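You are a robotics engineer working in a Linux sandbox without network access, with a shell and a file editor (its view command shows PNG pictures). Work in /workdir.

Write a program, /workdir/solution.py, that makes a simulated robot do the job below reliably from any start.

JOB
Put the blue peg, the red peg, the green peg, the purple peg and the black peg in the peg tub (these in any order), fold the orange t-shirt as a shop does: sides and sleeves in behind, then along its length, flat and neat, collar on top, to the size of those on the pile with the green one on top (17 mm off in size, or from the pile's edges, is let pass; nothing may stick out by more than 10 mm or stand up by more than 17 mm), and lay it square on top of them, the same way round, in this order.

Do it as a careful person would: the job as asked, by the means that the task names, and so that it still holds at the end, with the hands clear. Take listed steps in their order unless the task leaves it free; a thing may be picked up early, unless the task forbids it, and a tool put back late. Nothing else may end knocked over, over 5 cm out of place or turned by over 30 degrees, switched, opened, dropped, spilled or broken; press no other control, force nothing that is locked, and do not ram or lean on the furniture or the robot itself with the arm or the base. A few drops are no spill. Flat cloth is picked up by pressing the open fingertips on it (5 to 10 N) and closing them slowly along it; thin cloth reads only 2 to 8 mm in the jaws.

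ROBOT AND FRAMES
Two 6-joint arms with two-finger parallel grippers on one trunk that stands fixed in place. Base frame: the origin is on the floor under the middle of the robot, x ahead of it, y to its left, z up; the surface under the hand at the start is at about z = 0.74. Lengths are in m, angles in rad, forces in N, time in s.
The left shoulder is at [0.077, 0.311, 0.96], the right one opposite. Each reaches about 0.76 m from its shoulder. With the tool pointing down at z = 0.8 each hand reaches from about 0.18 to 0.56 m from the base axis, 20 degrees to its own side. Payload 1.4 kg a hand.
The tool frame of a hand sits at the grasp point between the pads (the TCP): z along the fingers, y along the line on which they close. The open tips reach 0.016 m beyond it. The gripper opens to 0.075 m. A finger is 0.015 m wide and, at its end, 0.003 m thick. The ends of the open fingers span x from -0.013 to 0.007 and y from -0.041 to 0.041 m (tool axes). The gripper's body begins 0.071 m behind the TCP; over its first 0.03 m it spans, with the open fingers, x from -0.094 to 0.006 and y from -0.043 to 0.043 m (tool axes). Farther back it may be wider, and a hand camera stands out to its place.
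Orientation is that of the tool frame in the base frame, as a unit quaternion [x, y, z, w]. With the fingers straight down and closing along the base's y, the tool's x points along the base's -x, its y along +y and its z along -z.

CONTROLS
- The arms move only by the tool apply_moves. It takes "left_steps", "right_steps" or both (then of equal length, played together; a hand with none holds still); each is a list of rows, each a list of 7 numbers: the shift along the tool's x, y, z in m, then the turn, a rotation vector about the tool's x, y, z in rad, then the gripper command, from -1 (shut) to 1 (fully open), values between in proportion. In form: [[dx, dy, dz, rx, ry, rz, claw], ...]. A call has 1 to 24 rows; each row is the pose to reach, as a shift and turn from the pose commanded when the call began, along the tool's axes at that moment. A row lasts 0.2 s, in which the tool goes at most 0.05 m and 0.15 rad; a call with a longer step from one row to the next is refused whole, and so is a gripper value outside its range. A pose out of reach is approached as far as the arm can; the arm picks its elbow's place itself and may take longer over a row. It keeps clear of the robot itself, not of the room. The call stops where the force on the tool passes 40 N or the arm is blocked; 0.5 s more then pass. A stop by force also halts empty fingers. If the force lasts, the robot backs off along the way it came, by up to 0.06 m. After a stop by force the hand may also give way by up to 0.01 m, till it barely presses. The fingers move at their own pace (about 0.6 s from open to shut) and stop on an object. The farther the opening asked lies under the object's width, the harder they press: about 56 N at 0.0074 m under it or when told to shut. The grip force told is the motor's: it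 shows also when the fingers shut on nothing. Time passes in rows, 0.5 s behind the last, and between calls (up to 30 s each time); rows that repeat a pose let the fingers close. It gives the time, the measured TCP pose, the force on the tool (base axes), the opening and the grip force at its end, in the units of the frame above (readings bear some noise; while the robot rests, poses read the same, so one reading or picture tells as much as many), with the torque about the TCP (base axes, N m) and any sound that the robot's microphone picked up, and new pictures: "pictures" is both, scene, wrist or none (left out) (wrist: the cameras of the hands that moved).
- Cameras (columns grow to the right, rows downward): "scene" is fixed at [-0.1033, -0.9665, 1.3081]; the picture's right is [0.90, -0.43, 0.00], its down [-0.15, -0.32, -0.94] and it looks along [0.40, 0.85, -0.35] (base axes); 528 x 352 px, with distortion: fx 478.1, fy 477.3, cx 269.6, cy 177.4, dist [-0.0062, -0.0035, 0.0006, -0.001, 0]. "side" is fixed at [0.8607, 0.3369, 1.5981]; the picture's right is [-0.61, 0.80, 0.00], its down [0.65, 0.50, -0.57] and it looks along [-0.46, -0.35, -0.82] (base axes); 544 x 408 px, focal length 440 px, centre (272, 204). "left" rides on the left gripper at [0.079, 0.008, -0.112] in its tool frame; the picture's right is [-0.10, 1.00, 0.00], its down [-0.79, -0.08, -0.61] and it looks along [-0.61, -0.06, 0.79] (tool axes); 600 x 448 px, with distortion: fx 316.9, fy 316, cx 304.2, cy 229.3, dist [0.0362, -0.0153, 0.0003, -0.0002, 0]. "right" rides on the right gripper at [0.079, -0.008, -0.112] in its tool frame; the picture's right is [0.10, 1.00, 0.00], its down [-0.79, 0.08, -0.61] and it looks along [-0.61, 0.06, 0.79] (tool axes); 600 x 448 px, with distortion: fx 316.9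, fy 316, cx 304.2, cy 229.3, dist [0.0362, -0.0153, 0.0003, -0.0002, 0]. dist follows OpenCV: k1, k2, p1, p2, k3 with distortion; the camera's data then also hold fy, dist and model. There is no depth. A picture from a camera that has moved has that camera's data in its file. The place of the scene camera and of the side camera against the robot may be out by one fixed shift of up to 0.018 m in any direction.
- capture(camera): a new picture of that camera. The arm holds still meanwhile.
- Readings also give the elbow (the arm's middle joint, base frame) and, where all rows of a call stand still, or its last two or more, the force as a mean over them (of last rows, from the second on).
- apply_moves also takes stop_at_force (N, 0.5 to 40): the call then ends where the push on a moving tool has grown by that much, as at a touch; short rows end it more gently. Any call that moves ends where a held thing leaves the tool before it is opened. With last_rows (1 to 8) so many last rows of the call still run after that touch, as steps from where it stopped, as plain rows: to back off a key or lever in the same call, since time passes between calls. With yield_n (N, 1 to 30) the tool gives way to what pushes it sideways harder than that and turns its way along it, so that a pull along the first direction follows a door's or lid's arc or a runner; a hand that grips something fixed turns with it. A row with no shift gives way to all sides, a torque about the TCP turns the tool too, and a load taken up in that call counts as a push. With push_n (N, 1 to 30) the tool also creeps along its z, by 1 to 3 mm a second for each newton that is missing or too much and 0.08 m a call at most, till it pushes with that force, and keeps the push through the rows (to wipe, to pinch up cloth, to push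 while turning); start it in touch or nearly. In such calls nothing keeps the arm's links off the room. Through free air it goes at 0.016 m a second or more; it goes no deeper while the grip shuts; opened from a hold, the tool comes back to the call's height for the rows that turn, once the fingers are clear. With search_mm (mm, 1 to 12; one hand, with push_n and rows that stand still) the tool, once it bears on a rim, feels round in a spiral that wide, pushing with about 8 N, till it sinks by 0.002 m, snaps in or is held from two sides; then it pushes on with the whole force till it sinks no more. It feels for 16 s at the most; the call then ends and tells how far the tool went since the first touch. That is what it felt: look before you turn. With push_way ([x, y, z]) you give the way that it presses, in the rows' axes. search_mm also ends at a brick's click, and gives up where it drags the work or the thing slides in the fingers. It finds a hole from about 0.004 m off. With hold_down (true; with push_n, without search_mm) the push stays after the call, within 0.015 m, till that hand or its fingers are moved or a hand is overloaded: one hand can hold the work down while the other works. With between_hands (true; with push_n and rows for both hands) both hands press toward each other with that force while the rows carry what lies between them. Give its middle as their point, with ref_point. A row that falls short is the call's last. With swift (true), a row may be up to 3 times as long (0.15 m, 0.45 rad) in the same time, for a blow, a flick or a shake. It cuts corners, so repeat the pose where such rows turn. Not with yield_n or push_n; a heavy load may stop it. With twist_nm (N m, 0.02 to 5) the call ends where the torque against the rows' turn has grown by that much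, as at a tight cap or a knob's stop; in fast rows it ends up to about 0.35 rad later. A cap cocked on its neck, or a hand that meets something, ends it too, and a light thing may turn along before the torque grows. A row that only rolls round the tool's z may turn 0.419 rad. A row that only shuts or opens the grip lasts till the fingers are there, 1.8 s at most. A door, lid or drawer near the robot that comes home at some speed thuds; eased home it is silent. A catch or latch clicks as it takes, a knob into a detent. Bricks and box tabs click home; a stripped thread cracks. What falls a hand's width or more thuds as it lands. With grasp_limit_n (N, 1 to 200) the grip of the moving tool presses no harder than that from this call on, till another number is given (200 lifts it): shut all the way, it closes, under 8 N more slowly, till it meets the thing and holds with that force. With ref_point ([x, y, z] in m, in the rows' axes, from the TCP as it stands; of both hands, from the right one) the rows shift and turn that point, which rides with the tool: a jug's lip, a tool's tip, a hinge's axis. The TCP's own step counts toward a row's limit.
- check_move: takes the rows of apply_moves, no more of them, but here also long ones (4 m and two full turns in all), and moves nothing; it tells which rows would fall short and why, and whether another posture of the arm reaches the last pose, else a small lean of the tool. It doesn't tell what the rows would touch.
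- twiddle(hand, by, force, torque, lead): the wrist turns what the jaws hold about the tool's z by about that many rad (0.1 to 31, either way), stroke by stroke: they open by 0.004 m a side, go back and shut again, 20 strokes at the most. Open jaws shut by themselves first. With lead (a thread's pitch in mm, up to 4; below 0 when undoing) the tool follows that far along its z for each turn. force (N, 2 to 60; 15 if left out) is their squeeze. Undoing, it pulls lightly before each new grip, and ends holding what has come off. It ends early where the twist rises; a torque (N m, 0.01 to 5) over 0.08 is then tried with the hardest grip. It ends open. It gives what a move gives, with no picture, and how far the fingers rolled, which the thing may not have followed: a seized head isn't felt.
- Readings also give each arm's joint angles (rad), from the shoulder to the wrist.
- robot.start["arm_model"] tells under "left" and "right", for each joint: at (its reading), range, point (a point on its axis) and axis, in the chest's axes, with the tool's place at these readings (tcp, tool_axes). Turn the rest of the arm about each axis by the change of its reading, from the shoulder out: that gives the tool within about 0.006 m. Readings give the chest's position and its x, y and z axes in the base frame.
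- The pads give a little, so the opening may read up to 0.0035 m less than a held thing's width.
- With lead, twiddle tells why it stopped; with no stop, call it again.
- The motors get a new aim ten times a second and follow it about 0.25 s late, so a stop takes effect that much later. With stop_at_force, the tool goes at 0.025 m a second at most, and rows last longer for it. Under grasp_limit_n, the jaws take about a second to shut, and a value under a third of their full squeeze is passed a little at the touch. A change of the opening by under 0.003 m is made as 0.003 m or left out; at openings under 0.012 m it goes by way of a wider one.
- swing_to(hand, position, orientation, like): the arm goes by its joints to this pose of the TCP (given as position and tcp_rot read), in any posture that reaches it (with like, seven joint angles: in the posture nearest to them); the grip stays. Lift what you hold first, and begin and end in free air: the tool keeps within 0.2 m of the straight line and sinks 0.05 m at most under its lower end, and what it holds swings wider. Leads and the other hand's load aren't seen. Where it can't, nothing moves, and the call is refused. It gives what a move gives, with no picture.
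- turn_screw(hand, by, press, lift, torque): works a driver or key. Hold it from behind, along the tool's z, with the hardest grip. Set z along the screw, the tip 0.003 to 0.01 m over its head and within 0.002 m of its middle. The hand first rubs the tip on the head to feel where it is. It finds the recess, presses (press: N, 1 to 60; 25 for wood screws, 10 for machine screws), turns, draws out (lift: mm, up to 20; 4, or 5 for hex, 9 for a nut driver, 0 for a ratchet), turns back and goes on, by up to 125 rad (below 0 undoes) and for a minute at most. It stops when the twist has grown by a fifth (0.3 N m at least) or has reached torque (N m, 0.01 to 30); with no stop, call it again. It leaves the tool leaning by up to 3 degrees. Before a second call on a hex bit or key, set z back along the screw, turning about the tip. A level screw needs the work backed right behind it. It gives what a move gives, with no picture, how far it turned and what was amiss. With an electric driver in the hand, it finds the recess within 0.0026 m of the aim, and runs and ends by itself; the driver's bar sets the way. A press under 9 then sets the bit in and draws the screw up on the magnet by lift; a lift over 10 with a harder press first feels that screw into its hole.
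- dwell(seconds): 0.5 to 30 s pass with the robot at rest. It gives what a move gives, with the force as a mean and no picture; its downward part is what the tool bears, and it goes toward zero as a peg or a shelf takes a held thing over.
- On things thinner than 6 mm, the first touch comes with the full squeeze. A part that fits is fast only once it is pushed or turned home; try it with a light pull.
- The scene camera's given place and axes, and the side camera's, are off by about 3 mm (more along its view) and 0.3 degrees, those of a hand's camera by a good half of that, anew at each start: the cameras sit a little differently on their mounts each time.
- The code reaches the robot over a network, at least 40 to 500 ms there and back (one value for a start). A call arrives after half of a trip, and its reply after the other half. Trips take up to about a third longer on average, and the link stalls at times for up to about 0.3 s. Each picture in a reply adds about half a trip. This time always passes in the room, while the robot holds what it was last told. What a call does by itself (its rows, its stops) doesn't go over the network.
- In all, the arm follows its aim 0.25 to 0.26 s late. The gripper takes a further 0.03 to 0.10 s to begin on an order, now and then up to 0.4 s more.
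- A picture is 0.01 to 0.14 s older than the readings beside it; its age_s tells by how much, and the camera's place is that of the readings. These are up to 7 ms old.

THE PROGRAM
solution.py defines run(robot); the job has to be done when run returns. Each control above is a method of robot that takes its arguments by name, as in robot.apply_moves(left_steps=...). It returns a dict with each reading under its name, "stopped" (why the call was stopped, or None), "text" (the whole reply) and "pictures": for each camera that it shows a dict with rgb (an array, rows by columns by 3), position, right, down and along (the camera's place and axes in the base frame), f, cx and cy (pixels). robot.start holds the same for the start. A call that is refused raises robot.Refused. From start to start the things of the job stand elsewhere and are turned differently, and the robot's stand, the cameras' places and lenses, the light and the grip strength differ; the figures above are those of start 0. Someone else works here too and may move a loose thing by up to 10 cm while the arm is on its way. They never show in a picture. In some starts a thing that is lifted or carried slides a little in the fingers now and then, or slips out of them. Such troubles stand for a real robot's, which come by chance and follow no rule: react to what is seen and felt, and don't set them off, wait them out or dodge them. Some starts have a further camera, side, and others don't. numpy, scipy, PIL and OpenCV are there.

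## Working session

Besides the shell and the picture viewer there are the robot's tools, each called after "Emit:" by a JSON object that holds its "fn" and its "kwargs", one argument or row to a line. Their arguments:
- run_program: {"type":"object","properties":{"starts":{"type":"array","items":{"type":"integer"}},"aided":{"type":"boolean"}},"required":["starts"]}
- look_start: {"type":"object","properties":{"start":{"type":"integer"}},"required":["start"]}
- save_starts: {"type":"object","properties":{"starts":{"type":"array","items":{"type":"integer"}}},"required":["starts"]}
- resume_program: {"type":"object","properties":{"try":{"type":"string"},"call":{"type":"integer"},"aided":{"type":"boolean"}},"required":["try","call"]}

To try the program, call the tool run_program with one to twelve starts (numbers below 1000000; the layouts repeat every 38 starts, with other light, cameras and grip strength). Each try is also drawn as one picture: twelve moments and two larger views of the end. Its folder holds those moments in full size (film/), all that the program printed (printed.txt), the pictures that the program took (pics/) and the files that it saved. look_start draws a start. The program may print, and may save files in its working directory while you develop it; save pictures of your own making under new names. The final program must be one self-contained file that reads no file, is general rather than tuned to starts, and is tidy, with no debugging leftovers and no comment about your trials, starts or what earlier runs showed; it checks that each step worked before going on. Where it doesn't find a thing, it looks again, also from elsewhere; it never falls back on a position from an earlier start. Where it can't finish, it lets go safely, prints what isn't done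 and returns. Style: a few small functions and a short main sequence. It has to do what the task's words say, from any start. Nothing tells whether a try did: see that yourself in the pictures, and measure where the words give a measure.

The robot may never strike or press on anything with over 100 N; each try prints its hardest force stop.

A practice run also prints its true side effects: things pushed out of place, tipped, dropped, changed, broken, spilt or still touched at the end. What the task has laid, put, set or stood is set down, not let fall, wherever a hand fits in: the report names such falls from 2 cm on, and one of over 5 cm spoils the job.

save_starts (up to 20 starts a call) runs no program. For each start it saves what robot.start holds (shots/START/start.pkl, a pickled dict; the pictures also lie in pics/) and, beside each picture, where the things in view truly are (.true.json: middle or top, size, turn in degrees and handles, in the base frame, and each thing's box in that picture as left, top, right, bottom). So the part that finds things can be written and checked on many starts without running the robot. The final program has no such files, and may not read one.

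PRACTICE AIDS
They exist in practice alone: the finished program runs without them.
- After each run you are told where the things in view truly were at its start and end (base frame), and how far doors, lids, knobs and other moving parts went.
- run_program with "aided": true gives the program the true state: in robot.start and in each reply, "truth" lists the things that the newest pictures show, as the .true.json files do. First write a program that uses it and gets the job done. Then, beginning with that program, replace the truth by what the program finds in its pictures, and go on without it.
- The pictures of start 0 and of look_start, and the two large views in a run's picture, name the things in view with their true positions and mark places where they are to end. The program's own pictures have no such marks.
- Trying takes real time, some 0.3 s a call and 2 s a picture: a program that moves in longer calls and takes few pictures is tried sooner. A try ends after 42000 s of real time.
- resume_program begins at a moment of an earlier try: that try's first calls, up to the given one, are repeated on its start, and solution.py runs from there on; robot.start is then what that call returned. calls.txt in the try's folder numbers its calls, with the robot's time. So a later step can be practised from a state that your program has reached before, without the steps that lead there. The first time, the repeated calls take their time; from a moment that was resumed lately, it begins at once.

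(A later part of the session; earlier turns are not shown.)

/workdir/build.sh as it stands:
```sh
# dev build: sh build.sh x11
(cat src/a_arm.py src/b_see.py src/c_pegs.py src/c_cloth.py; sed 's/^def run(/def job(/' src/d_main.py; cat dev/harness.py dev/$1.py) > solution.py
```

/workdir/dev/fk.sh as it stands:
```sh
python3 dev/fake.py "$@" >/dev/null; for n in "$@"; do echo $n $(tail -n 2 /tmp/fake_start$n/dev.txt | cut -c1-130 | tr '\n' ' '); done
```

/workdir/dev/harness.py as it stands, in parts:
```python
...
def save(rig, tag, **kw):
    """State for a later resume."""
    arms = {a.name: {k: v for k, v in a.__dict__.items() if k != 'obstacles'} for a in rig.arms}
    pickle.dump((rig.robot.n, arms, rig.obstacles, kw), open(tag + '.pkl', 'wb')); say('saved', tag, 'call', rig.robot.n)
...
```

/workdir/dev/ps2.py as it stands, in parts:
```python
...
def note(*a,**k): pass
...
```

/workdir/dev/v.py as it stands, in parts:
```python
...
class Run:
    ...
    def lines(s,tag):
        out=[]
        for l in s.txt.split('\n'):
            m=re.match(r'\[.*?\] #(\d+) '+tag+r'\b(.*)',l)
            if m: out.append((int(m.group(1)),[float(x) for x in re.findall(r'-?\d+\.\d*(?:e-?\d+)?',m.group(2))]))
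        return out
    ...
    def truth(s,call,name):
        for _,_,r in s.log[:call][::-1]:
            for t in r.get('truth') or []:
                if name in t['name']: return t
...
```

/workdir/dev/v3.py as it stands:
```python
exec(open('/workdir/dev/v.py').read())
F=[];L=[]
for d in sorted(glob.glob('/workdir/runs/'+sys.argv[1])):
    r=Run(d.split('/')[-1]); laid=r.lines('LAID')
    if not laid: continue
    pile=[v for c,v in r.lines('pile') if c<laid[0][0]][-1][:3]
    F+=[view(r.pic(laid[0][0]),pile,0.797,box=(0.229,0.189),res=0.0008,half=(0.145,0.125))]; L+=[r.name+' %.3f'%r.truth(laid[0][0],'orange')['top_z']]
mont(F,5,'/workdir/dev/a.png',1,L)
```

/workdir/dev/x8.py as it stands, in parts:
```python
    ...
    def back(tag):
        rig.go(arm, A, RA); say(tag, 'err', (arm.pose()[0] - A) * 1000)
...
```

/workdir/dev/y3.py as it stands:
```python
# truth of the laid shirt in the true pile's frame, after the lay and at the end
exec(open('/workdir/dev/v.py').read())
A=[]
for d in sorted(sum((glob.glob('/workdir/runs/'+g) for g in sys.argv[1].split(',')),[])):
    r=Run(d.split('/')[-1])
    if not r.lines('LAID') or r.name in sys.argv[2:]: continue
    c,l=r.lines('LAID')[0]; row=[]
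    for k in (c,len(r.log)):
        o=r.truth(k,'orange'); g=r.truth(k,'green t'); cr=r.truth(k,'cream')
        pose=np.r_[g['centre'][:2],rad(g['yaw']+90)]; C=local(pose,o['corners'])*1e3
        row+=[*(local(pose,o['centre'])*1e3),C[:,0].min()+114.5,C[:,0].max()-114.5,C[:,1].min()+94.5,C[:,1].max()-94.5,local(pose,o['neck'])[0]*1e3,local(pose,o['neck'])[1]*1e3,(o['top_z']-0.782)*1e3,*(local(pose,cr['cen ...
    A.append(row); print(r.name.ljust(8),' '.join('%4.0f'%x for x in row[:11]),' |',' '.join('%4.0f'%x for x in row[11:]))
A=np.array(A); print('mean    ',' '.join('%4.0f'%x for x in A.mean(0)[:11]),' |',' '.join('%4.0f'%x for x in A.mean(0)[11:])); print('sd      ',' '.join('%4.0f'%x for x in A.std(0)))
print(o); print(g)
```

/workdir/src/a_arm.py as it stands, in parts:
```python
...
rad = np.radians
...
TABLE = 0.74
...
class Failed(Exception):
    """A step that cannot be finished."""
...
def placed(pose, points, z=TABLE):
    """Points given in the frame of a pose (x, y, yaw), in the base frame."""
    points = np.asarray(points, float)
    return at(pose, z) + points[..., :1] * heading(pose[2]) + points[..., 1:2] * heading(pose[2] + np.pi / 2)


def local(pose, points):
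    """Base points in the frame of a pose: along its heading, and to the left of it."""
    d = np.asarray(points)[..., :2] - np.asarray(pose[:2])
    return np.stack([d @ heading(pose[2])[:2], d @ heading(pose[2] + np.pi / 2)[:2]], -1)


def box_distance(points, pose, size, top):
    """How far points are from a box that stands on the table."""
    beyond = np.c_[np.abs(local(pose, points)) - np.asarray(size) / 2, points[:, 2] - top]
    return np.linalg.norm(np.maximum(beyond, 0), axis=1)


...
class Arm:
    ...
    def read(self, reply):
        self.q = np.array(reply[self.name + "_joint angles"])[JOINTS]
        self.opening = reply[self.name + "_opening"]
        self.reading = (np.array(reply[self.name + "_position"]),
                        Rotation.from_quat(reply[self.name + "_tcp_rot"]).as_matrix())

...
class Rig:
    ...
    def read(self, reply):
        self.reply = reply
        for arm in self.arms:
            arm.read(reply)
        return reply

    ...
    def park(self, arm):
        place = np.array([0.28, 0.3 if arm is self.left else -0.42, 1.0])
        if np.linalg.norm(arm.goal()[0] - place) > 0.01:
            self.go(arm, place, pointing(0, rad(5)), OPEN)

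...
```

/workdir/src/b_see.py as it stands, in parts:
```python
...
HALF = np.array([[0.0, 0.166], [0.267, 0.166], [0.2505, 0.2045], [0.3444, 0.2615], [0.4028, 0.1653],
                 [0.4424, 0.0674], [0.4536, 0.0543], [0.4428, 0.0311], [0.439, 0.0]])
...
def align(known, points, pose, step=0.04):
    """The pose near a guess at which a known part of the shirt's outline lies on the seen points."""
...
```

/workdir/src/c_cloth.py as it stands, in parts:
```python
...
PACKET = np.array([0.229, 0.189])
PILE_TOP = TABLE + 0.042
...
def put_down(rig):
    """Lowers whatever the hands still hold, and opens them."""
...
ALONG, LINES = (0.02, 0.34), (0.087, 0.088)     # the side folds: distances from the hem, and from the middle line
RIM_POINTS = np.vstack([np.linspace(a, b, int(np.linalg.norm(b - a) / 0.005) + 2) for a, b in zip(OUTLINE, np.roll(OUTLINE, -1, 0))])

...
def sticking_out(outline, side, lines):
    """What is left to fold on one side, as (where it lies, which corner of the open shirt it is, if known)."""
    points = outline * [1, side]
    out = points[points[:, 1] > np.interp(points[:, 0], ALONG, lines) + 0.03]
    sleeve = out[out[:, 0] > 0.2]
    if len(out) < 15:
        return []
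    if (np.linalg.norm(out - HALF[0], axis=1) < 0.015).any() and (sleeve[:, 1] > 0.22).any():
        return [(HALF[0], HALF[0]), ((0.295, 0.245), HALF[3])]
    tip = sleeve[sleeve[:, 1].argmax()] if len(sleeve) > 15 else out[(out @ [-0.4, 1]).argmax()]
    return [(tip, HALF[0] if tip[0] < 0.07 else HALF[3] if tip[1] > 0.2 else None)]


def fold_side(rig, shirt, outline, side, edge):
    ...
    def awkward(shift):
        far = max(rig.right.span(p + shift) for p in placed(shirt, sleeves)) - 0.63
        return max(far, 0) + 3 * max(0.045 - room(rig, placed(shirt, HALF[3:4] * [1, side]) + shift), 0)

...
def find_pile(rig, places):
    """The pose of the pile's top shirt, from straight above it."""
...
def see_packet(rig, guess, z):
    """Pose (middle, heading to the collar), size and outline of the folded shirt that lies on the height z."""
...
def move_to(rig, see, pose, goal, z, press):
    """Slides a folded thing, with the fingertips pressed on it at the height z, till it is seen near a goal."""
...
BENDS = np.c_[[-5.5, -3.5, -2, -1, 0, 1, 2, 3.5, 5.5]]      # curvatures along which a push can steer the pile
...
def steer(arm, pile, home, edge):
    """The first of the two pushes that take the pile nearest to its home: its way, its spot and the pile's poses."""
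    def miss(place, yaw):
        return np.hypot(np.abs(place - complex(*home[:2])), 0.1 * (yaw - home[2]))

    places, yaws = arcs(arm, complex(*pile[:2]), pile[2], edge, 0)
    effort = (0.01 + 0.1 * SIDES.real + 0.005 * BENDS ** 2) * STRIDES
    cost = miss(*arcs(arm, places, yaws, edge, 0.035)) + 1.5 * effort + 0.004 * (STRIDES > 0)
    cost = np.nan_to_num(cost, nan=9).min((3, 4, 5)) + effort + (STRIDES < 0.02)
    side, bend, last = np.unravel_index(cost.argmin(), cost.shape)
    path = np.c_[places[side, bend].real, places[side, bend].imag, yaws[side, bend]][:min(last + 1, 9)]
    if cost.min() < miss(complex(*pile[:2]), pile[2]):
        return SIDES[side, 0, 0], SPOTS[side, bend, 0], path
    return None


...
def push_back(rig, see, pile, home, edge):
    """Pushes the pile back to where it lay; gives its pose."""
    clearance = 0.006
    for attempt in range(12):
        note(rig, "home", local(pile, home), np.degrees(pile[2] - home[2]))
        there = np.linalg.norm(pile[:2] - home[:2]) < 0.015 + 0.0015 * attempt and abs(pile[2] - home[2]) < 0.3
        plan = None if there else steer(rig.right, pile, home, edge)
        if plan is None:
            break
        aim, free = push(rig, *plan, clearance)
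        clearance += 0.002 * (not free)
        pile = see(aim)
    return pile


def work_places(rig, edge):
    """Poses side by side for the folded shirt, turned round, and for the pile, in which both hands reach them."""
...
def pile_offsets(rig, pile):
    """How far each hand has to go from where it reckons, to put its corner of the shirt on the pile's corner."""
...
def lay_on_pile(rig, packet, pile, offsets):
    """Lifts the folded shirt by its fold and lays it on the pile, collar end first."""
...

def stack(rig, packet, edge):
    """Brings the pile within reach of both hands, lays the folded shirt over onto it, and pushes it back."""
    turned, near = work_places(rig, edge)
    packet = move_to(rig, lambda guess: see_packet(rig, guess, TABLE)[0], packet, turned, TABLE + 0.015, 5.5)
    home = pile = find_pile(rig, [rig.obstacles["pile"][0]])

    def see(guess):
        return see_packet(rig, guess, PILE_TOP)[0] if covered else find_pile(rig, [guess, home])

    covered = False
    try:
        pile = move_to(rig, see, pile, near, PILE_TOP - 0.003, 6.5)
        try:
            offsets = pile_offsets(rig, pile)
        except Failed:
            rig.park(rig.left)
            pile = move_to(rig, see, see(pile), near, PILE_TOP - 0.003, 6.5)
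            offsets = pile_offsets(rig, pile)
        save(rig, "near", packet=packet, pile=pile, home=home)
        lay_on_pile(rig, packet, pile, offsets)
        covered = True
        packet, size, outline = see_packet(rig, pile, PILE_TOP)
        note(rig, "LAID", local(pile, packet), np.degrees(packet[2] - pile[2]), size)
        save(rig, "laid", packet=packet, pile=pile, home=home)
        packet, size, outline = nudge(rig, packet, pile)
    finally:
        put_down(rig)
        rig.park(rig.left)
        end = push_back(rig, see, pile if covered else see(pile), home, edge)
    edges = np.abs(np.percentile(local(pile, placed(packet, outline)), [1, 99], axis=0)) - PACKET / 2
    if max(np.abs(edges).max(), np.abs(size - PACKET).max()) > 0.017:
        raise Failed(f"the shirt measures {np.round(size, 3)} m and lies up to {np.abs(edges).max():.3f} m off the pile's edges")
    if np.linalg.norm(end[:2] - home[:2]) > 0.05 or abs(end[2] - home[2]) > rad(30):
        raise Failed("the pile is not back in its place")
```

```bash
cd /workdir; python3 - <<'EOF'
def sub(path, old, new):
    s = open(path).read(); assert s.count(old) == 1, (path, old, s.count(old)); open(path, 'w').write(s.replace(old, new))
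f='src/c_cloth.py'
sub(f,'0.013j','0.007j'); sub(f,'0.005 * BENDS','0.003 * BENDS'); sub(f,'0.1 * (yaw - home','0.08 * (yaw - home')
sub(f,'''    clearance = 0.006
''','''    clearance, home = 0.006, home + [0.008, 0, 0]       # an error toward the trunk cannot be pushed out
''')
s=open(f).read()
i=s.index('def stack(')
s=s[:i]+'''def stack(rig, packet, edge):
    """Brings the pile within reach of both hands, lays the folded shirt over onto it, and pushes it back."""
    turned, near = work_places(rig, edge)
    packet = move_to(rig, lambda guess: see_packet(rig, guess, TABLE)[0], packet, turned, TABLE + 0.015, 5.5)
    home, cover = rig.obstacles["pile"][0], None
    pile = find_pile(rig, [home])
    if np.linalg.norm(pile[:2] - home[:2]) > 0.05:
        home = pile

    def see(guess):
        if cover is None:
            return find_pile(rig, [guess, home])
        top, _, outline = see_packet(rig, guess, PILE_TOP)
        return align(cover, placed(top, outline), top)

    try:
        pile = move_to(rig, see, pile, near, PILE_TOP - 0.003, 6.5)
        try:
            offsets = pile_offsets(rig, pile)
        except Failed:
            rig.park(rig.left)
            pile = move_to(rig, see, see(pile), near, PILE_TOP - 0.003, 6.5)
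            offsets = pile_offsets(rig, pile)
        save(rig, "near", packet=packet, pile=pile, home=home)
        lay_on_pile(rig, packet, pile, offsets)
        packet, size, outline = see_packet(rig, pile, PILE_TOP)
        cover = local(pile, placed(packet, outline))
        note(rig, "LAID", local(pile, packet), np.degrees(packet[2] - pile[2]), size)
        save(rig, "laid", packet=packet, pile=pile, home=home)
    finally:
        put_down(rig)
        rig.park(rig.left)
        end = push_back(rig, see, see(pile) if cover is None else pile, home, edge)
    edges = np.abs(np.percentile(cover, [1, 99], axis=0)) - PACKET / 2
    if max(np.abs(edges).max(), np.abs(size - PACKET).max()) > 0.017:
        raise Failed(f"the shirt measures {np.round(size, 3)} m and lies up to {np.abs(edges).max():.3f} m off the pile's edges")
    if np.linalg.norm(end[:2] - home[:2]) > 0.05 or abs(end[2] - home[2]) > rad(30):
        raise Failed("the pile is not back in its place")
'''
open(f,'w').write(s)
EOF
sh build.sh x11; cat dev/fake.py | head -120; python3 dev/y3.py '023*'; python3 dev/v3.py '023*'
```

```text
"""Kinematic stand-in for the robot, to catch slips in the code before a real try."""
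import sys, pickle, json, glob, os, numpy as np
from scipy.spatial.transform import Rotation
src=open('/workdir/solution.py').read(); G={}; exec(compile(src,'solution.py','exec'),G); cv2=G['cv2']
class Fake:
    class Refused(Exception): pass
    def __init__(s,n):
        s.start=pickle.load(open(f'/workdir/shots/{n%38}/start.pkl','rb')); T={}
        for f in glob.glob(f'/workdir/shots/{n%38}/pics/*.true.json'):
            for t in json.load(open(f))['things']: T[t['name']]=t
        H=pickle.load(open('/workdir/dev/homes.pkl','rb'))
        if n%38 in H: T['folded green t-shirt']=H[n%38]
        s.T=T; c=np.array(T['orange t-shirt']['own_corners'])[:,:2]; v=(c[1]-c[0])+(c[2]-c[3]); s.sh=np.r_[(c[0]+c[1])/2,G['angle'](v)-np.pi/2]
        s.edge=min(s.sh[0]-0.03,0.29); s.pile=np.r_[s.sh[:2]+[0.18,-0.43],0.1] if 'folded green t-shirt' not in T else np.r_[T['folded green t-shirt']['centre'][:2],np.radians(T['folded green t-shirt']['yaw']+90)]; s.shape=G['RIM_POINTS'][::3].copy(); s.holds=0; s.shut=False; s.peg=None
        s.arms={h:G['Arm'](s.start,h,{}) for h in('left','right')}; s.r={k:v for k,v in s.start.items() if k!='pictures'}; s.r['text']=''; s.r['stopped']=None
        s.loc={h:G['Picture'](s.start['pictures'][h],s.arms[h]).mount for h in s.arms}; s.hand={h:np.load(f'/workdir/dev/hand_{h}.npy') for h in s.arms}
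    def apply_moves(s,**kw):
        for h,a in s.arms.items():
            rows=kw.get(h+'_steps')
            if rows is None: continue
            assert 1<=len(rows)<=24; p0,R0=a.command; last=np.zeros(3),np.eye(3)
            for r in rows:
                d,R=np.array(r[:3]),G['rot'](r[3:6]); assert np.linalg.norm(d-last[0])<=0.05 and np.linalg.norm(G['rotvec'](last[1].T@R))<=0.15 and -1<=r[6]<=1; last=d,R
                p,R=p0+R0@d,R0@R; old=a.goal()[0]; q=a.solve(p+R@G['TIP'],R,-0.05); a.aim=a.aim if q is None else q; tip=a.goal()[0]
                if q is None: print('miss',h,p)
                if h=='right':
                    if (r[6]==1 or s.holds>5) and s.old is not None: s.pressed(old,tip,s.old,R)
                    s.old=R
                    if s.shut and r[6]>-1: s.released(tip)
                    s.shut=r[6]==-1
                    if s.holds==4 and s.shut and tip[2]>0.97 and not hasattr(s,'slid'): s.slid=1; s.sh[0]=tip[0]-0.027-0.18; s.shape[:,0]=np.maximum(s.shape[:,0],0.22)
                else:
                    if r[6]==-1 and not s.peg and tip[2]<0.77 and s.holds<4: s.peg=min([n for n in s.T if 'tub' not in n and 'peg' in n],key=lambda n:np.linalg.norm(np.array(s.T[n]['centre'])-tip)); s.T.pop(s.peg)
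                    if r[6]>-1: s.peg=None
            a.command=p,R; q=np.zeros(7); a.q=a.aim; q[G['JOINTS']]=a.aim-(G['RIG'].__dict__[h].trail*G['DEAD_BAND']+G['RIG'].__dict__[h].bias)
            s.r.update({h+'_joint angles':list(q),h+'_position':list(p),h+'_tcp_rot':list(Rotation.from_matrix(R).as_quat()),h+'_opening':max(0.021 if h=='left' and s.holds<4 else 0.004,(r[6]+1)*0.0375)}); n=len(rows)
            a.q=q[G['JOINTS']]
        s.r['t']+=0.2*n+0.8
        return dict(s.r)
    def check_move(s,**kw): return dict(text='')
    old=None
    def pressed(s,a,b,Ra,Rb):
        da=G['wrap'](G['angle'](Rb[:,1])-G['angle'](Ra[:,1])) if s.holds>=5 else 0
        def move(p): p[:2]=b[:2]+(G['rot']([0,0,da])@np.r_[p[:2]-a[:2],0])[:2]; p[2]+=da
        z=max(a[2],b[2])
        if s.holds>5:
            la,lb=G['local'](s.pile,a),G['local'](s.pile,b); f=lambda l:(np.abs(l)-[0.1145,0.0945]).max()
            if z<0.762 and f(lb)<0.006 and f(lb)<f(la): move(s.pile); move(s.sh)
        elif (np.abs(G['local'](s.pile,a))<[0.11,0.09]).all():
            if z<(0.808 if s.holds>5 else 0.79):
                move(s.pile)
                if s.holds>5: move(s.sh)
        elif z<(0.762 if s.holds==5 else 0.748): move(s.sh)
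    def released(s,tip):
        s.holds+=1
        if s.holds==2: s.shape[:,1]=np.maximum(s.shape[:,1],-0.093)
        if s.holds==4: s.shape[:,1]=np.minimum(s.shape[:,1],0.093)
        if s.holds==5: s.shape[:,0]=np.maximum(s.shape[:,0],0.225)
        if s.holds>=6: s.sh=np.r_[G['placed'](s.pile,(-0.339,0))[:2],s.pile[2]]
    def capture(s,camera):
        d=dict(s.start['pictures'][camera]); a=s.arms[camera]; tip,R=a.chain(a.q)[:2]; c,C=tip+R@s.loc[camera][0],R@s.loc[camera][1]
        d.update(position=c,right=C[:,0],down=C[:,1],along=C[:,2]); pic=G['Picture'](d,a)
        im=np.zeros((448,600,3),np.uint8); im[:]=(110,100,90)
        def poly(pts,col):
            L=(pts-c)@C
            if L[:,2].max()<0.03: return
            pts=np.vstack([np.linspace(p,q,30 if len(pts)<9 else 2) for p,q in zip(pts,np.roll(pts,-1,0))]); L=(pts-c)@C; L=L[L[:,2]>0.02]; f=L[:,:2]/L[:,2:]; r2=np.minimum((f**2).sum(1,keepdims=True),2)
            uv=f*(1+pic.dist[0]*r2+pic.dist[1]*r2**2)*pic.K.diagonal()[:2]+pic.K[:2,2]
            cv2.fillPoly(im,[np.int32(np.clip(uv,-9000,9000)*8)],col,cv2.LINE_AA,3)
        B=np.array([[-.5,-.5],[.5,-.5],[.5,.5],[-.5,.5]]); pl=G['placed']
        poly(pl((s.edge+0.4,-0.2,0),B*[0.8,1.6]),(210,205,195)); poly(pl(s.pile,B*[0.22,0.18],0.772),(80,150,90)); poly(pl(s.pile,B*[0.04,0.05]-[0.04,0],0.78),(220,190,80))
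        poly(pl(s.sh,s.shape,0.742 if s.holds<6 else 0.79),(200,100,40))
        for n,t in s.T.items():
            if 'tub' in n:
                for z in np.linspace(0.74,0.8,12): poly(pl((*t.get('top',t.get('centre'))[:2],np.radians(t['yaw'])),B*0.122,z),(190,165,20))
            elif 'peg' in n:
                for z in (0.741,0.748,0.755): poly(pl((*t['centre'][:2],np.radians(t['yaw'])),B*[0.076,0.024],z),dict(blue=(30,70,170),red=(170,30,35),green=(20,120,60),purple=(110,50,150),black=(30,30,30))[n.split()[0]])
        if s.r[camera+'_opening']<0.03: cv2.fillPoly(im,[np.int32([[270,205],[330,205],[440,380],[460,447],[140,447],[160,380]])],(20,20,20))
        else: im[s.hand[camera]&(np.arange(448)>170)[:,None]&(np.abs(np.arange(600)-300)<270)]=20
        d['rgb']=im
        return {'pictures':{camera:d},'stopped':None}
init=G['Rig'].__init__
def hook(self,robot): init(self,robot); G['RIG']=self
G['Rig'].__init__=hook
P0=dict(G.get('P',{}))
for n in map(int,sys.argv[1:]):
    G.get('P',{}).update(P0)
    d=f'/tmp/fake_start{n}'; os.system(f'rm -rf {d}; mkdir -p {d}'); os.chdir(d); f=Fake(n); G['run'](f); print(n,'t',round(f.r['t']))
023_228    -5   -1   10   -7    3   -3  113   -4   30    1    8  |   -5   -2   10   -9    4   -3  113   -3   29    0   -1
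023_229    -2    6   10    1    9    7  114   11   33   -1    3  |   -2    6    9   -1   10    7  114   11   33   -5    5
023_230     0    1   11   -2    8   -0  113    5   35   -1    3  |   -1    1   10   -5    9   -4  111    3   36    2    7
023_233    -5   -8   12    1   -8  -15  116  -14   34    0    3  |   -6   -7   12   -2   -5  -15  115  -11   34   -1   -2
023_238    -6    2   14  -21   -6   10  101  -12   37  -21   16  |   -5   -1   11  -19  -13    8  101  -20   34  -17   24
023_245    -6    4   17  -13   -1  -12  105   -7   38    1    5  |   -6    2   18  -14   -3  -13  105   -9   37   -2    3
023_249    -3   -4   12   -8    7  -12  109   -7   33   -1    3  |   -3   -4   12  -13    4  -10  108   -5   33    0   -1
023_251    -3   -8   12   -7  -12  -20  109  -19   31    2    9  |   -3   -8   14   -9   -9  -19  109  -15   31    0   -1
023_252    -6   -9    9   -8   -4  -10  106  -19   33    2    7  |   -6   -9    8   -7   -1  -10  109  -15   33    0    2
023_263   -15   -2   12  -19   -4   -3   99  -11   37    1    4  |  -16   -2   12  -19   -5   -2   99  -11   38    2    8
023_416   -14   -2    2  -17    7  -19   95  -18   42   -1    3  |  -14   -2   -0  -17    2  -17   96  -17   39    2    5
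mean       -6   -2   11   -9   -0   -7  107   -9   35   -2    6  |   -6   -2   10  -11   -1   -7  107   -8   34   -2    4
sd          5    5    4    7    7   10    7    9    3    6    4    5    4    4    6    7    9    6    9    3    5    7
{'name': 'orange t-shirt', 'centre': [0.471, -0.619, 0.795], 'corners': [[0.577, -0.701, 0.784], [0.576, -0.535, 0.792], [0.388, -0.547, 0.801], [0.377, -0.696, 0.801]], 'top_z': 0.821, 'own_corners': [[0.584, -0.568, 0.787], [0.569, -0.655, 0.793], [0.498, -0.54, 0.791], [0.501, -0.681, 0.8]], 'lies_open': 0.24, 'neck': [0.582, -0.625, 0.784]}
{'name': 'folded green t-shirt', 'centre': [0.485, -0.616, 0.771], 'size': [0.189, 0.229, 0.021], 'yaw': -85.0, 'tilt': 0, 'foot_top_z': [0.761, 0.782]}
```

```bash
cd /workdir; (sh dev/fk.sh 1 10 26 5 3 > /tmp/f1.txt 2>&1) & sh dev/fk.sh 21 4 12 13 16 > /tmp/f2.txt 2>&1; wait; cat /tmp/f1.txt /tmp/f2.txt; grep -h slide /tmp/fake_start{1,10,26,5,3,21,4,12,13,16}/dev.txt | cut -c1-150
```

```text
1 [569.0| 15] #304 home [0.0023 0.0143] 5.8556 [574.2| 15] FINISHED
10 [550.2| 29] #301 home [-0.0018 0.0183] 0.8975 [553.4| 29] FINISHED
26 [609.4| 46] #341 home [-0.0057 0.0047] 3.1994 [613.4| 46] FINISHED
5 [542.2| 61] #292 home [0.002 0.0085] -2.0426 [547.0| 61] FINISHED
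3 [562.2| 77] #302 home [-0.0012 0.02 ] -1.9706 [565.4| 77] FINISHED
21 [570.2| 15] #305 home [-0.0056 0.009 ] 6.0608 [574.6| 15] FINISHED
4 [567.0| 29] #313 home [0. 0.0179] -0.6237 [570.2| 29] FINISHED
12 [583.8| 45] #316 home [-0.0047 0.0114] -2.823 [587.8| 45] FINISHED
13 [549.2| 61] #306 home [-0.0012 0.0109] -0.2477 [552.8| 61] FINISHED
16 [572.0| 76] #309 home [-0.009 -0.0055] -6.1262 [574.8| 76] FINISHED
[209.8|   8] #108 slide [ 0.03 -0.05  0.  ] edge 0.2148 room 0.1005 0.0814 far 0.0047 0
[273.8|   9] #137 slide [0. 0. 0.] edge 0.2148 room 0.1481 0.1481 far 0.0033 0.0033
[314.8|  10] #156 slide [0. 0. 0.] edge 0.2148 room 0.1523 0.1523 far -0.002 -0.002
[207.0|  23] #109 slide [0. 0. 0.] edge 0.2404 room 0.0148 0.0148 far 0 0
[249.0|  23] #128 slide [0. 0. 0.] edge 0.2404 room 0.1119 0.1119 far 0 0
[290.2|  24] #147 slide [0.01 0.06 0.  ] edge 0.2404 room 0.1336 0.1933 far 0.0411 -0.0043
[183.8|  37] #105 slide [0.06 0.   0.  ] edge 0.1915 room 0.0367 0.0563 far 0 0
[247.0|  38] #134 slide [0.01 0.   0.  ] edge 0.1915 room 0.0482 0.0531 far 0 0
[310.0|  40] #163 slide [0.01 0.1  0.  ] edge 0.1915 room 0.2015 0.1013 far 0.0738 -0.0046
[204.4|  54] #107 slide [ 0.01 -0.04  0.  ] edge 0.2372 room 0.0699 0.0407 far 0.0224 0.0077
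[267.8|  55] #136 slide [0. 0. 0.] edge 0.2372 room 0.1379 0.1379 far 0.0103 0.0103
[308.8|  56] #155 slide [0. 0. 0.] edge 0.2372 room 0.1447 0.1447 far -0.0025 -0.0025
[194.2|  69] #102 slide [-0.01 -0.02  0.  ] edge 0.2889 room 0.0634 0.0412 far 0.0761 0.0562
[257.6|  70] #131 slide [-0.01 -0.1   0.  ] edge 0.2889 room 0.0845 0.0398 far 0.0602 0
[320.6|  72] #160 slide [0.   0.11 0.  ] edge 0.2889 room 0.037 0.147 far 0.0763 -0.0008
[213.0|   8] #110 slide [ 0.07 -0.08  0.  ] edge 0.1801 room 0.0514 0.0742 far 0 0
[278.0|  10] #139 slide [0. 0. 0.] edge 0.1801 room 0.0794 0.0794 far 0.0017 0.0017
[319.0|  10] #158 slide [0. 0. 0.] edge 0.1801 room 0.1584 0.1584 far -0.0 -0.0
[209.2|  22] #111 slide [0. 0. 0.] edge 0.2609 room 0.0468 0.0468 far 0 0
[251.6|  23] #130 slide [0. 0. 0.] edge 0.2609 room 0.089 0.089 far 0 0
[293.0|  24] #149 slide [0.   0.05 0.  ] edge 0.2609 room 0.1834 0.2018 far 0.0376 0.0013
[224.2|  38] #121 slide [ 0.09 -0.01  0.  ] edge 0.1559 room 0.0545 0.0798 far 0 0
[290.0|  39] #150 slide [0. 0. 0.] edge 0.1559 room 0.1235 0.1235 far 0 0
[331.0|  40] #169 slide [0. 0. 0.] edge 0.1559 room 0.1518 0.1518 far 0.0004 0.0004
[180.2|  53] #103 slide [0.07 0.   0.  ] edge 0.1836 room 0.0655 0.0985 far 0 0
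[245.6|  54] #132 slide [0. 0. 0.] edge 0.1836 room 0.1161 0.1161 far 0 0
[286.6|  55] #151 slide [0.   0.07 0.  ] edge 0.1836 room 0.2176 0.1478 far 0.0542 -0.0003
[200.0|  68] #106 slide [0.07 0.   0.  ] edge 0.1905 room 0.0669 0.064 far 0 0
[266.8|  70] #135 slide [0. 0. 0.] edge 0.1905 room 0.0652 0.0652 far 0 0
[308.0|  70] #154 slide [0.   0.05 0.  ] edge 0.1905 room 0.2019 0.1796 far 0.0332 -0.0052
```

```bash
cd /workdir; cat > /tmp/t.py <<'EOF'
exec(open('/workdir/dev/v.py').read())
for n in ('023_start238',):
    r=Run(n); pile=np.array(r.lines('pile')[0][1][:3]); sh=np.array(r.lines('shirt')[0][1][:3]); print(pile,sh)
    print(box_distance(placed(sh,HALF*[1,-1]),pile,np.array([0.229,0.189]),0.782).round(3))
print(open('/tmp/fake_start10/dev.txt').read().split('slide')[0][-600:])
EOF
python3 /tmp/t.py; grep -n -E "pile|shirt|slide|corner" runs/023_start238/dev.txt | head -12 | cut -c1-170
```

```text
[ 0.4559 -0.6186  0.4368] [ 0.2602 -0.2534 -0.0041]
[0.169 0.064 0.027 0.063 0.156 0.244 0.261 0.27  0.291]
482 0.1886 0.76  ] err [-12.5   2.1 -15.8] tilt 27 Fz -0.2 open 0.021 grip 0.0
[156.4|  22] #85 purple [0.4756 0.2432 1.9862] [0.4762 0.2431 1.9896]
[162.8|  22] #88 grip err [-0.   0.  -0.1] tilt 30 Fz -0.2 open 0.021 grip 0.0
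[167.4|  22] #91 tub [0.6476 0.1736 2.9465] [0.6476 0.1736 2.9467] err [-0.  -0.1 -0.1] tilt 18 Fz -0.2 open 0.021 grip 0.0
[171.4|  22] #93 down [0.6476 0.1736 0.771 ] err [-12.2   2.6 -16. ] tilt 27 Fz -0.2 open 0.021 grip 0.0
[187.6|  22] #101 pile [ 0.4547 -0.6103  0.4011]
[199.0|  22] #106 shirt [ 0.2614 -0.2525  0.0031] [-0.0006  0.      0.    ]
[207.0|  23] #109 
24:[232.7| 684] #120 pile [ 0.4559 -0.6186  0.4368] TRUE [0.455, -0.611] -67.0
25:[241.1| 707] #124 shirt [ 0.2602 -0.2534 -0.0041] [-0.0013  0.0006  0.    ] top 0.748
26:[249.5| 728] #127 slide [0.01 0.   0.  ] edge 0.2452 room 0.0175 0.0227 far -0.0309 -0.0222
29:[272.7| 903] #139 shirt [ 0.2629 -0.2521 -0.0073] [-0.0073  0.0014 -0.0031] top 0.748
30:[277.2| 915] #141 corner -1 [0.    0.166] line 0.087 off [ 0.0075 -0.0028]
34:[292.0|1207] #150 corner -1 [0.3444 0.2615] line 0.088 off [-0.0058  0.0006]
38:[316.1|1557] #162 shirt [ 0.25   -0.2384 -0.0666] [-0.0129  0.0137 -0.0594] top 0.765
39:[316.1|1557] #162 slide [0.03 0.   0.  ] edge 0.2452 room 0.1307 0.1248 far -0.0295 -0.003
42:[339.4|1762] #174 shirt [ 0.2762 -0.2446 -0.0448] [-0.0038 -0.0062  0.0219] top 0.768
44:[343.9|1774] #176 corner 1 [0.    0.166] line 0.089 off [ 0.0015 -0.0059]
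48:[357.8|1982] #184 corner 1 [0.3444 0.2615] line 0.0938 off [-0.0087  0.0023]
52:[380.9|2331] #196 shirt [ 0.2641 -0.2602  0.0209] [-0.0122 -0.0156  0.0656] top 0.774
```

```bash
cd /workdir; sed -n 24,40p runs/023_start238/dev.txt | cut -c1-190; cat > /tmp/t.py <<'EOF'
exec(open('/workdir/dev/v.py').read())
r=Run('023_start238')
for k in range(120,163):
    g=r.truth(k,'green t'); c=r.truth(k,'cream'); name,kw,rep=r.log[k-1]
    print(k,name,g['centre'],g['yaw'],c and (c['centre'],c['yaw']),rep.get('right_position'),rep.get('right_contact_force'),rep.get('right_opening'))
EOF
python3 /tmp/t.py | cut -c1-190
```

```text
[232.7| 684] #120 pile [ 0.4559 -0.6186  0.4368] TRUE [0.455, -0.611] -67.0
[241.1| 707] #124 shirt [ 0.2602 -0.2534 -0.0041] [-0.0013  0.0006  0.    ] top 0.748
[249.5| 728] #127 slide [0.01 0.   0.  ] edge 0.2452 room 0.0175 0.0227 far -0.0309 -0.0222
[259.9| 807] #133 touch err [-10.3  -2.5  -0.8] tilt 18 Fz 10.7 open 0.0746 grip 0.1
[261.0| 835] #134 dragged [ 0.0036 -0.0008 -0.0023] err [-13.9  -1.6   1.5] tilt 22 Fz 6.2 open 0.0746 grip 0.1
[272.7| 903] #139 shirt [ 0.2629 -0.2521 -0.0073] [-0.0073  0.0014 -0.0031] top 0.748
[277.2| 915] #141 corner -1 [0.    0.166] line 0.087 off [ 0.0075 -0.0028]
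[282.0| 945] #145 touch err [-6.   3.6  0.2] tilt 5 Fz 13.2 open 0.0336 grip 0.0
[284.1|1039] #146 shut err [-4.4  0.3  1.2] tilt 5 Fz 7.8 open 0.0032 grip 5.8
[286.2|1118] #147 laid err [-11.6   1.   -3.5] tilt 14 Fz 2.6 open 0.0022 grip 58.6
[292.0|1207] #150 corner -1 [0.3444 0.2615] line 0.088 off [-0.0058  0.0006]
[297.9|1292] #155 touch err [ 1.   6.8 -1.2] tilt 11 Fz 11.0 open 0.0342 grip 0.0
[300.0|1352] #156 shut err [ 2.9 -2.9  0.3] tilt 12 Fz 5.7 open 0.0038 grip 7.9
[304.5|1476] #157 laid err [-1.6  5.5 -3.1] tilt 20 Fz 0.2 open 0.0038 grip 7.8
[316.1|1557] #162 shirt [ 0.25   -0.2384 -0.0666] [-0.0129  0.0137 -0.0594] top 0.765
[316.1|1557] #162 slide [0.03 0.   0.  ] edge 0.2452 room 0.1307 0.1248 far -0.0295 -0.003
[325.8|1635] #168 touch err [-1.5  2.4 -0.2] tilt 20 Fz 7.3 open 0.0749 grip 0.0
120 capture [0.455, -0.611, 0.771] -67.0 ([0.452, -0.609, 0.75], -69.0) None None None
121 apply_moves [0.455, -0.611, 0.771] -67.0 ([0.452, -0.609, 0.75], -69.0) [0.4687, -0.181, 0.9987] [-6.9, 1.2, -2.9] 0.0157
122 capture [0.455, -0.611, 0.771] -67.0 ([0.452, -0.609, 0.75], -69.0) None None None
123 apply_moves [0.455, -0.611, 0.771] -67.0 ([0.452, -0.609, 0.75], -69.0) [0.4445, -0.329, 0.9902] [5.9, 0.4, 0.8] 0.0157
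124 capture [0.455, -0.611, 0.771] -67.0 ([0.452, -0.609, 0.75], -69.0) None None None
125 apply_moves [0.455, -0.611, 0.771] -67.0 ([0.452, -0.609, 0.75], -69.0) [0.278, -0.3118, 0.9647] [3.4, -0.5, 1.7] 0.0157
126 apply_moves [0.455, -0.611, 0.771] -67.0 ([0.452, -0.609, 0.75], -69.0) [0.2589, -0.2898, 0.9542] [1.6, -0.8, 1.5] 0.0157
127 capture [0.455, -0.611, 0.771] -67.0 ([0.452, -0.609, 0.75], -69.0) None None None
128 apply_moves [0.455, -0.611, 0.771] -67.0 ([0.452, -0.609, 0.75], -69.0) [0.6168, -0.2522, 0.811] [0.3, 0.6, 0.7] 0.0746
129 apply_moves [0.455, -0.611, 0.771] -67.0 ([0.452, -0.609, 0.75], -69.0) [0.6267, -0.2516, 0.7789] [-9.7, -0.7, 0.2] 0.0746
130 apply_moves [0.455, -0.611, 0.771] -67.0 ([0.452, -0.609, 0.75], -69.0) [0.6342, -0.2526, 0.7786] [2.6, 0.0, 1.4] 0.0746
131 apply_moves [0.455, -0.611, 0.771] -67.0 ([0.452, -0.609, 0.75], -69.0) [0.623, -0.255, 0.7652] [-1.1, 0.0, -0.7] 0.0746
132 apply_moves [0.455, -0.611, 0.771] -67.0 ([0.452, -0.609, 0.75], -69.0) [0.6214, -0.2548, 0.768] [-1.6, 0.1, -2.1] 0.0746
133 apply_moves [0.455, -0.611, 0.771] -67.0 ([0.452, -0.609, 0.75], -69.0) [0.6192, -0.2549, 0.7604] [-0.8, 0.4, 10.7] 0.0746
134 apply_moves [0.455, -0.611, 0.771] -67.0 ([0.452, -0.609, 0.75], -69.0) [0.6246, -0.2547, 0.763] [5.8, 0.6, 6.2] 0.0746
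135 apply_moves [0.455, -0.611, 0.771] -67.0 ([0.452, -0.609, 0.75], -69.0) [0.6186, -0.2551, 0.7765] [3.2, 0.4, -2.5] 0.0746
136 apply_moves [0.455, -0.611, 0.771] -67.0 ([0.452, -0.609, 0.75], -69.0) [0.4612, -0.1871, 0.9951] [5.0, 0.1, 1.3] 0.0157
137 capture [0.455, -0.611, 0.771] -67.0 ([0.452, -0.609, 0.75], -69.0) None None None
138 apply_moves [0.455, -0.611, 0.771] -67.0 ([0.452, -0.609, 0.75], -69.0) [0.4539, -0.3286, 0.9961] [1.9, 0.0, 2.1] 0.0157
139 capture [0.455, -0.611, 0.771] -67.0 ([0.452, -0.609, 0.75], -69.0) None None None
140 apply_moves [0.455, -0.611, 0.771] -67.0 ([0.452, -0.609, 0.75], -69.0) [0.2574, -0.4252, 0.8139] [0.8, 0.7, 1.7] 0.0746
141 capture [0.455, -0.611, 0.771] -67.0 ([0.452, -0.609, 0.75], -69.0) None None None
142 apply_moves [0.455, -0.611, 0.771] -67.0 ([0.452, -0.609, 0.75], -69.0) [0.2775, -0.4175, 0.772] [-0.9, -0.3, 1.9] 0.0336
143 apply_moves [0.455, -0.611, 0.771] -67.0 ([0.452, -0.609, 0.75], -69.0) [0.2877, -0.4194, 0.7704] [-2.7, 0.7, 0.0] 0.0336
144 apply_moves [0.455, -0.611, 0.771] -67.0 ([0.452, -0.609, 0.75], -69.0) [0.2865, -0.4184, 0.7711] [-1.2, -0.3, -1.2] 0.0336
145 apply_moves [0.455, -0.611, 0.771] -67.0 ([0.452, -0.609, 0.75], -69.0) [0.2797, -0.4158, 0.7557] [-0.1, -1.2, 13.2] 0.0336
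146 apply_moves [0.455, -0.611, 0.771] -67.0 ([0.452, -0.609, 0.75], -69.0) [0.2813, -0.404, 0.7568] [2.7, -3.5, 7.8] 0.0032
147 apply_moves [0.455, -0.611, 0.771] -67.0 ([0.452, -0.609, 0.75], -69.0) [0.2675, -0.2898, 0.76] [0.4, -0.2, 2.6] 0.0022
148 apply_moves [0.455, -0.611, 0.771] -67.0 ([0.452, -0.609, 0.75], -69.0) [0.2793, -0.2574, 0.8009] [-0.3, -0.9, -1.8] 0.0202
149 apply_moves [0.455, -0.611, 0.771] -67.0 ([0.452, -0.609, 0.75], -69.0) [0.5359, -0.5082, 0.8211] [0.2, 0.0, 1.1] 0.0749
150 capture [0.455, -0.611, 0.771] -67.0 ([0.452, -0.609, 0.75], -69.0) None None None
151 apply_moves [0.454, -0.61, 0.77] -67.0 ([0.452, -0.609, 0.75], -69.0) [0.5366, -0.5026, 0.7952] [-0.1, -2.4, 8.5] 0.0346
152 apply_moves [0.462, -0.607, 0.791] -67.0 ([0.456, -0.607, 0.758], -69.0) [0.5427, -0.4994, 0.7918] [-3.7, 0.5, 11.0] 0.0346
153 apply_moves [0.478, -0.625, 0.771] -54.0 ([0.447, -0.624, 0.75], -64.0) [0.5451, -0.4878, 0.7599] [3.1, -1.7, 7.1] 0.0346
154 apply_moves [0.478, -0.625, 0.771] -54.0 ([0.447, -0.624, 0.75], -64.0) [0.5444, -0.4892, 0.7682] [-1.6, 0.4, -1.1] 0.0346
155 apply_moves [0.478, -0.625, 0.771] -54.0 ([0.447, -0.624, 0.75], -64.0) [0.541, -0.4884, 0.7596] [4.8, -1.1, 11.0] 0.0342
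156 apply_moves [0.478, -0.625, 0.771] -54.0 ([0.447, -0.624, 0.75], -64.0) [0.543, -0.4828, 0.7608] [6.0, -4.3, 5.7] 0.0038
157 apply_moves [0.478, -0.625, 0.771] -54.0 ([0.447, -0.624, 0.75], -64.0) [0.5848, -0.1892, 0.7671] [-7.9, -3.1, 0.2] 0.0038
158 apply_moves [0.478, -0.625, 0.771] -54.0 ([0.447, -0.624, 0.75], -64.0) [0.5901, -0.1576, 0.8038] [-0.1, -1.1, -1.1] 0.0198
159 apply_moves [0.478, -0.625, 0.771] -54.0 ([0.447, -0.624, 0.75], -64.0) [0.4697, -0.182, 0.9934] [6.5, 1.0, 0.9] 0.0157
160 capture [0.478, -0.625, 0.771] -54.0 ([0.447, -0.624, 0.75], -64.0) None None None
161 apply_moves [0.478, -0.625, 0.771] -54.0 ([0.447, -0.624, 0.75], -64.0) [0.4464, -0.3282, 0.9905] [6.3, 1.4, 1.5] 0.0157
162 capture [0.478, -0.625, 0.771] -54.0 ([0.447, -0.624, 0.75], -64.0) None None None
```

```bash
cd /workdir; python3 - <<'EOF'
def sub(path, old, new):
    s = open(path).read(); assert s.count(old) == 1, (path, old, s.count(old)); open(path, 'w').write(s.replace(old, new))
f='src/c_cloth.py'
sub(f,'''RIM_POINTS = ''','''CUFF = np.array([0.295, 0.245])                 # where the sleeve's corner lies once the hem's corner is folded in
RIM_POINTS = ''')
sub(f,'((0.295, 0.245), HALF[3])','(CUFF, HALF[3])')
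sub(f,'placed(shirt, HALF[3:4] * [1, side]) + shift','placed(shirt, [CUFF * [1, side]]) + shift')
EOF
sh build.sh x11; (sh dev/fk.sh 10 26 0 2 6 7 8 11 14 15 17 18 > /tmp/f1.txt 2>&1) & sh dev/fk.sh 19 20 22 23 24 25 27 28 29 30 33 > /tmp/f2.txt 2>&1; wait; cat /tmp/f1.txt /tmp/f2.txt | cut -c1-150; for n in 10 26 0 2 6 7 8 11 14 15 17 18 19 20 22 23 24 25 27 28 29 30 33; do echo $n $(grep -h slide /tmp/fake_start$n/dev.txt | head -2 | cut -d']' -f2- | cut -c12-120); done
```

```text
10 [574.4| 15] #311 home [-0.0018 0.0183] 0.8975 [577.6| 15] FINISHED
26 [609.4| 33] #341 home [-0.0057 0.0047] 3.1994 [613.4| 33] FINISHED
0 [661.0| 51] #361 home [-0.0102 0.004 ] 2.3528 [665.8| 51] FINISHED
2 [545.4| 65] #297 home [-0.003 0.0146] 3.4404 [549.4| 65] FINISHED
6 [594.2| 81] #331 home [-0.0199 0.01 ] 6.8857 [599.0| 81] FINISHED
7 [593.4| 96] #319 home [-0.0064 0.0173] -1.7971 [597.0| 96] FINISHED
8 [559.8| 110] #300 home [0.0112 0.004 ] 9.001 [565.0| 110] FINISHED
11 [744.4| 128] #408 home [-0.0129 0.0058] 5.5471 [748.8| 128] FINISHED
14 [552.8| 141] #298 home [0.0001 0.0149] -0.5526 [556.0| 141] FINISHED
15 [553.2| 156] #303 home [-0.0132 0.0189] -3.1095 [557.2| 156] FINISHED
17 [675.2| 173] #367 home [0.0217 0.0051] 6.9084 [679.6| 173] FINISHED
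18 [601.4| 185] #328 home [-0.0032 -0.0165] 9.0975 [605.8| 185] FINISHED
19 [631.2| 18] #344 home [ 0.0193 -0.0044] -0.0079 [634.8| 18] FINISHED
20 [555.0| 32] #306 home [0.0002 0.0027] -0.6654 [559.0| 32] FINISHED
22 [546.2| 48] #298 home [-0.0139 0.0119] -7.2546 [549.4| 48] FINISHED
23 [650.6| 65] #356 home [-0.0202 0.0116] 4.2126 [655.4| 65] FINISHED
24 [667.2| 84] #358 home [ 0.0068 -0.0016] 3.2267 [671.6| 84] FINISHED
25 [604.4| 99] #325 home [0.0066 0.0053] 1.5885 [607.6| 99] FINISHED
27 [567.4| 114] #314 home [-0.0019 0.0048] -0.0438 [571.4| 114] FINISHED
28 [615.2| 128] #339 home [0.0065 0.0187] 1.6429 [619.6| 128] FINISHED
29 [525.4| 140] #287 home [0.0048 0.0098] 9.7174 [529.8| 140] FINISHED
30 [618.0| 155] #339 home [0.0068 0.0043] 0.7144 [622.4| 155] FINISHED
33 [539.6| 169] #297 home [0.0084 0.0043] -1.5321 [544.0| 169] FINISHED
10 [0.02 0.01 0. ] edge 0.2404 room 0.0148 0.0344 far 0.0623 0 [0. 0. 0.] edge 0.2404 room 0.1022 0.1022 far 0 0
26 [0.06 0. 0. ] edge 0.1915 room 0.0367 0.0563 far 0 0 [0.01 0. 0. ] edge 0.1915 room 0.0482 0.0531 far 0 0
0 [-0.02 -0.01 0. ] edge 0.2986 room 0.0568 0.0696 far 0.0234 0.0011 [0. 0. 0.] edge 0.2986 room 0.0721 0.0721 far 0.0043 0.0043
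2 [-0.01 -0.05 0. ] edge 0.2969 room 0.0893 0.0449 far 0.092 0.0545 [ 0. -0.1 0. ] edge 0.2969 room 0.1433 0.0434 far 0.0596 0.0084
6 [0.07 0. 0. ] edge 0.1755 room 0.0328 0.0583 far 0 0 [0. 0. 0.] edge 0.1755 room 0.059 0.059 far 0 0
7 [ 0.08 -0.05 0. ] edge 0.2318 room 0.0108 0.0263 far 0.108 0.0433 [-0.04 -0.01 0. ] edge 0.2318 room 0.0886 0.0883 far 0.0376 0
8 [ 0.01 -0.06 0. ] edge 0.2396 room 0.0311 0.0913 far 0.0232 0 [0. 0. 0.] edge 0.2396 room 0.096 0.096 far 0.0003 0.0003
11 [-0.03 0. 0. ] edge 0.2974 room 0.0674 0.0763 far 0.0309 0.0031 [0. 0. 0.] edge 0.2974 room 0.0781 0.0781 far 0.008 0.008
14 [0.04 0. 0. ] edge 0.2255 room 0.0284 0.0483 far 0.0897 0.0266 [0. 0. 0.] edge 0.2255 room 0.0562 0.0562 far 0.0098 0.0098
15 [ 0.08 -0.12 0. ] edge 0.1734 room 0.0038 0.0685 far 0.0084 0.0003 [0. 0. 0.] edge 0.1734 room 0.126 0.126 far 0 0
17 [0. 0. 0.] edge 0.2863 room 0.0457 0.0457 far 0.0167 0.0167 [0. 0. 0.] edge 0.2863 room 0.0506 0.0506 far 0 0
18 [0. 0. 0.] edge 0.2736 room 0.0516 0.0516 far 0 0 [0. 0. 0.] edge 0.2736 room 0.0489 0.0489 far 0 0
19 [0. 0. 0.] edge 0.2976 room 0.0543 0.0543 far 0.0081 0.0081 [0. 0. 0.] edge 0.2976 room 0.0536 0.0536 far 0.0078 0.0078
20 [0. 0. 0.] edge 0.2414 room 0.0517 0.0517 far 0 0 [0. 0. 0.] edge 0.2414 room 0.0532 0.0532 far 0 0
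22 [ 0.08 -0.01 0. ] edge 0.1654 room 0.0218 0.0496 far 0 0 [0. 0. 0.] edge 0.1654 room 0.0502 0.0502 far 0 0
23 [0. 0. 0.] edge 0.2857 room 0.0696 0.0696 far 0 0 [0. 0. 0.] edge 0.2857 room 0.0706 0.0706 far 0 0
24 [-0.06 -0.02 0. ] edge 0.2983 room 0.0239 0.0433 far 0.0699 0.0075 [0. 0. 0.] edge 0.2983 room 0.0655 0.0655 far 0.0122 0.0122
25 [0. 0. 0.] edge 0.2815 room 0.0306 0.0306 far 0.036 0.036 [ 0. -0.07 0. ] edge 0.2815 room 0.0338 0.0955 far 0.0358 0
27 [ 0.09 -0.01 0. ] edge 0.1596 room 0.0199 0.0517 far 0.0553 0 [0.01 0. 0. ] edge 0.1596 room 0.0738 0.0774 far 0 0
28 [0. 0. 0.] edge 0.2678 room 0.0711 0.0711 far 0 0 [0. 0. 0.] edge 0.2678 room 0.0661 0.0661 far 0 0
29 [0. 0. 0.] edge 0.2539 room 0.0535 0.0535 far 0.009 0.009 [0. 0. 0.] edge 0.2539 room 0.0543 0.0543 far 0.0092 0.0092
30 [-0.03 -0.04 0. ] edge 0.2986 room 0.0249 0.046 far 0.0432 0 [0. 0. 0.] edge 0.2986 room 0.0615 0.0615 far 0.0028 0.0028
33 [0. 0. 0.] edge 0.2977 room 0.0771 0.0771 far 0.0194 0.0194 [0. 0. 0.] edge 0.2977 room 0.0766 0.0766 far 0.0005 0.0005
```

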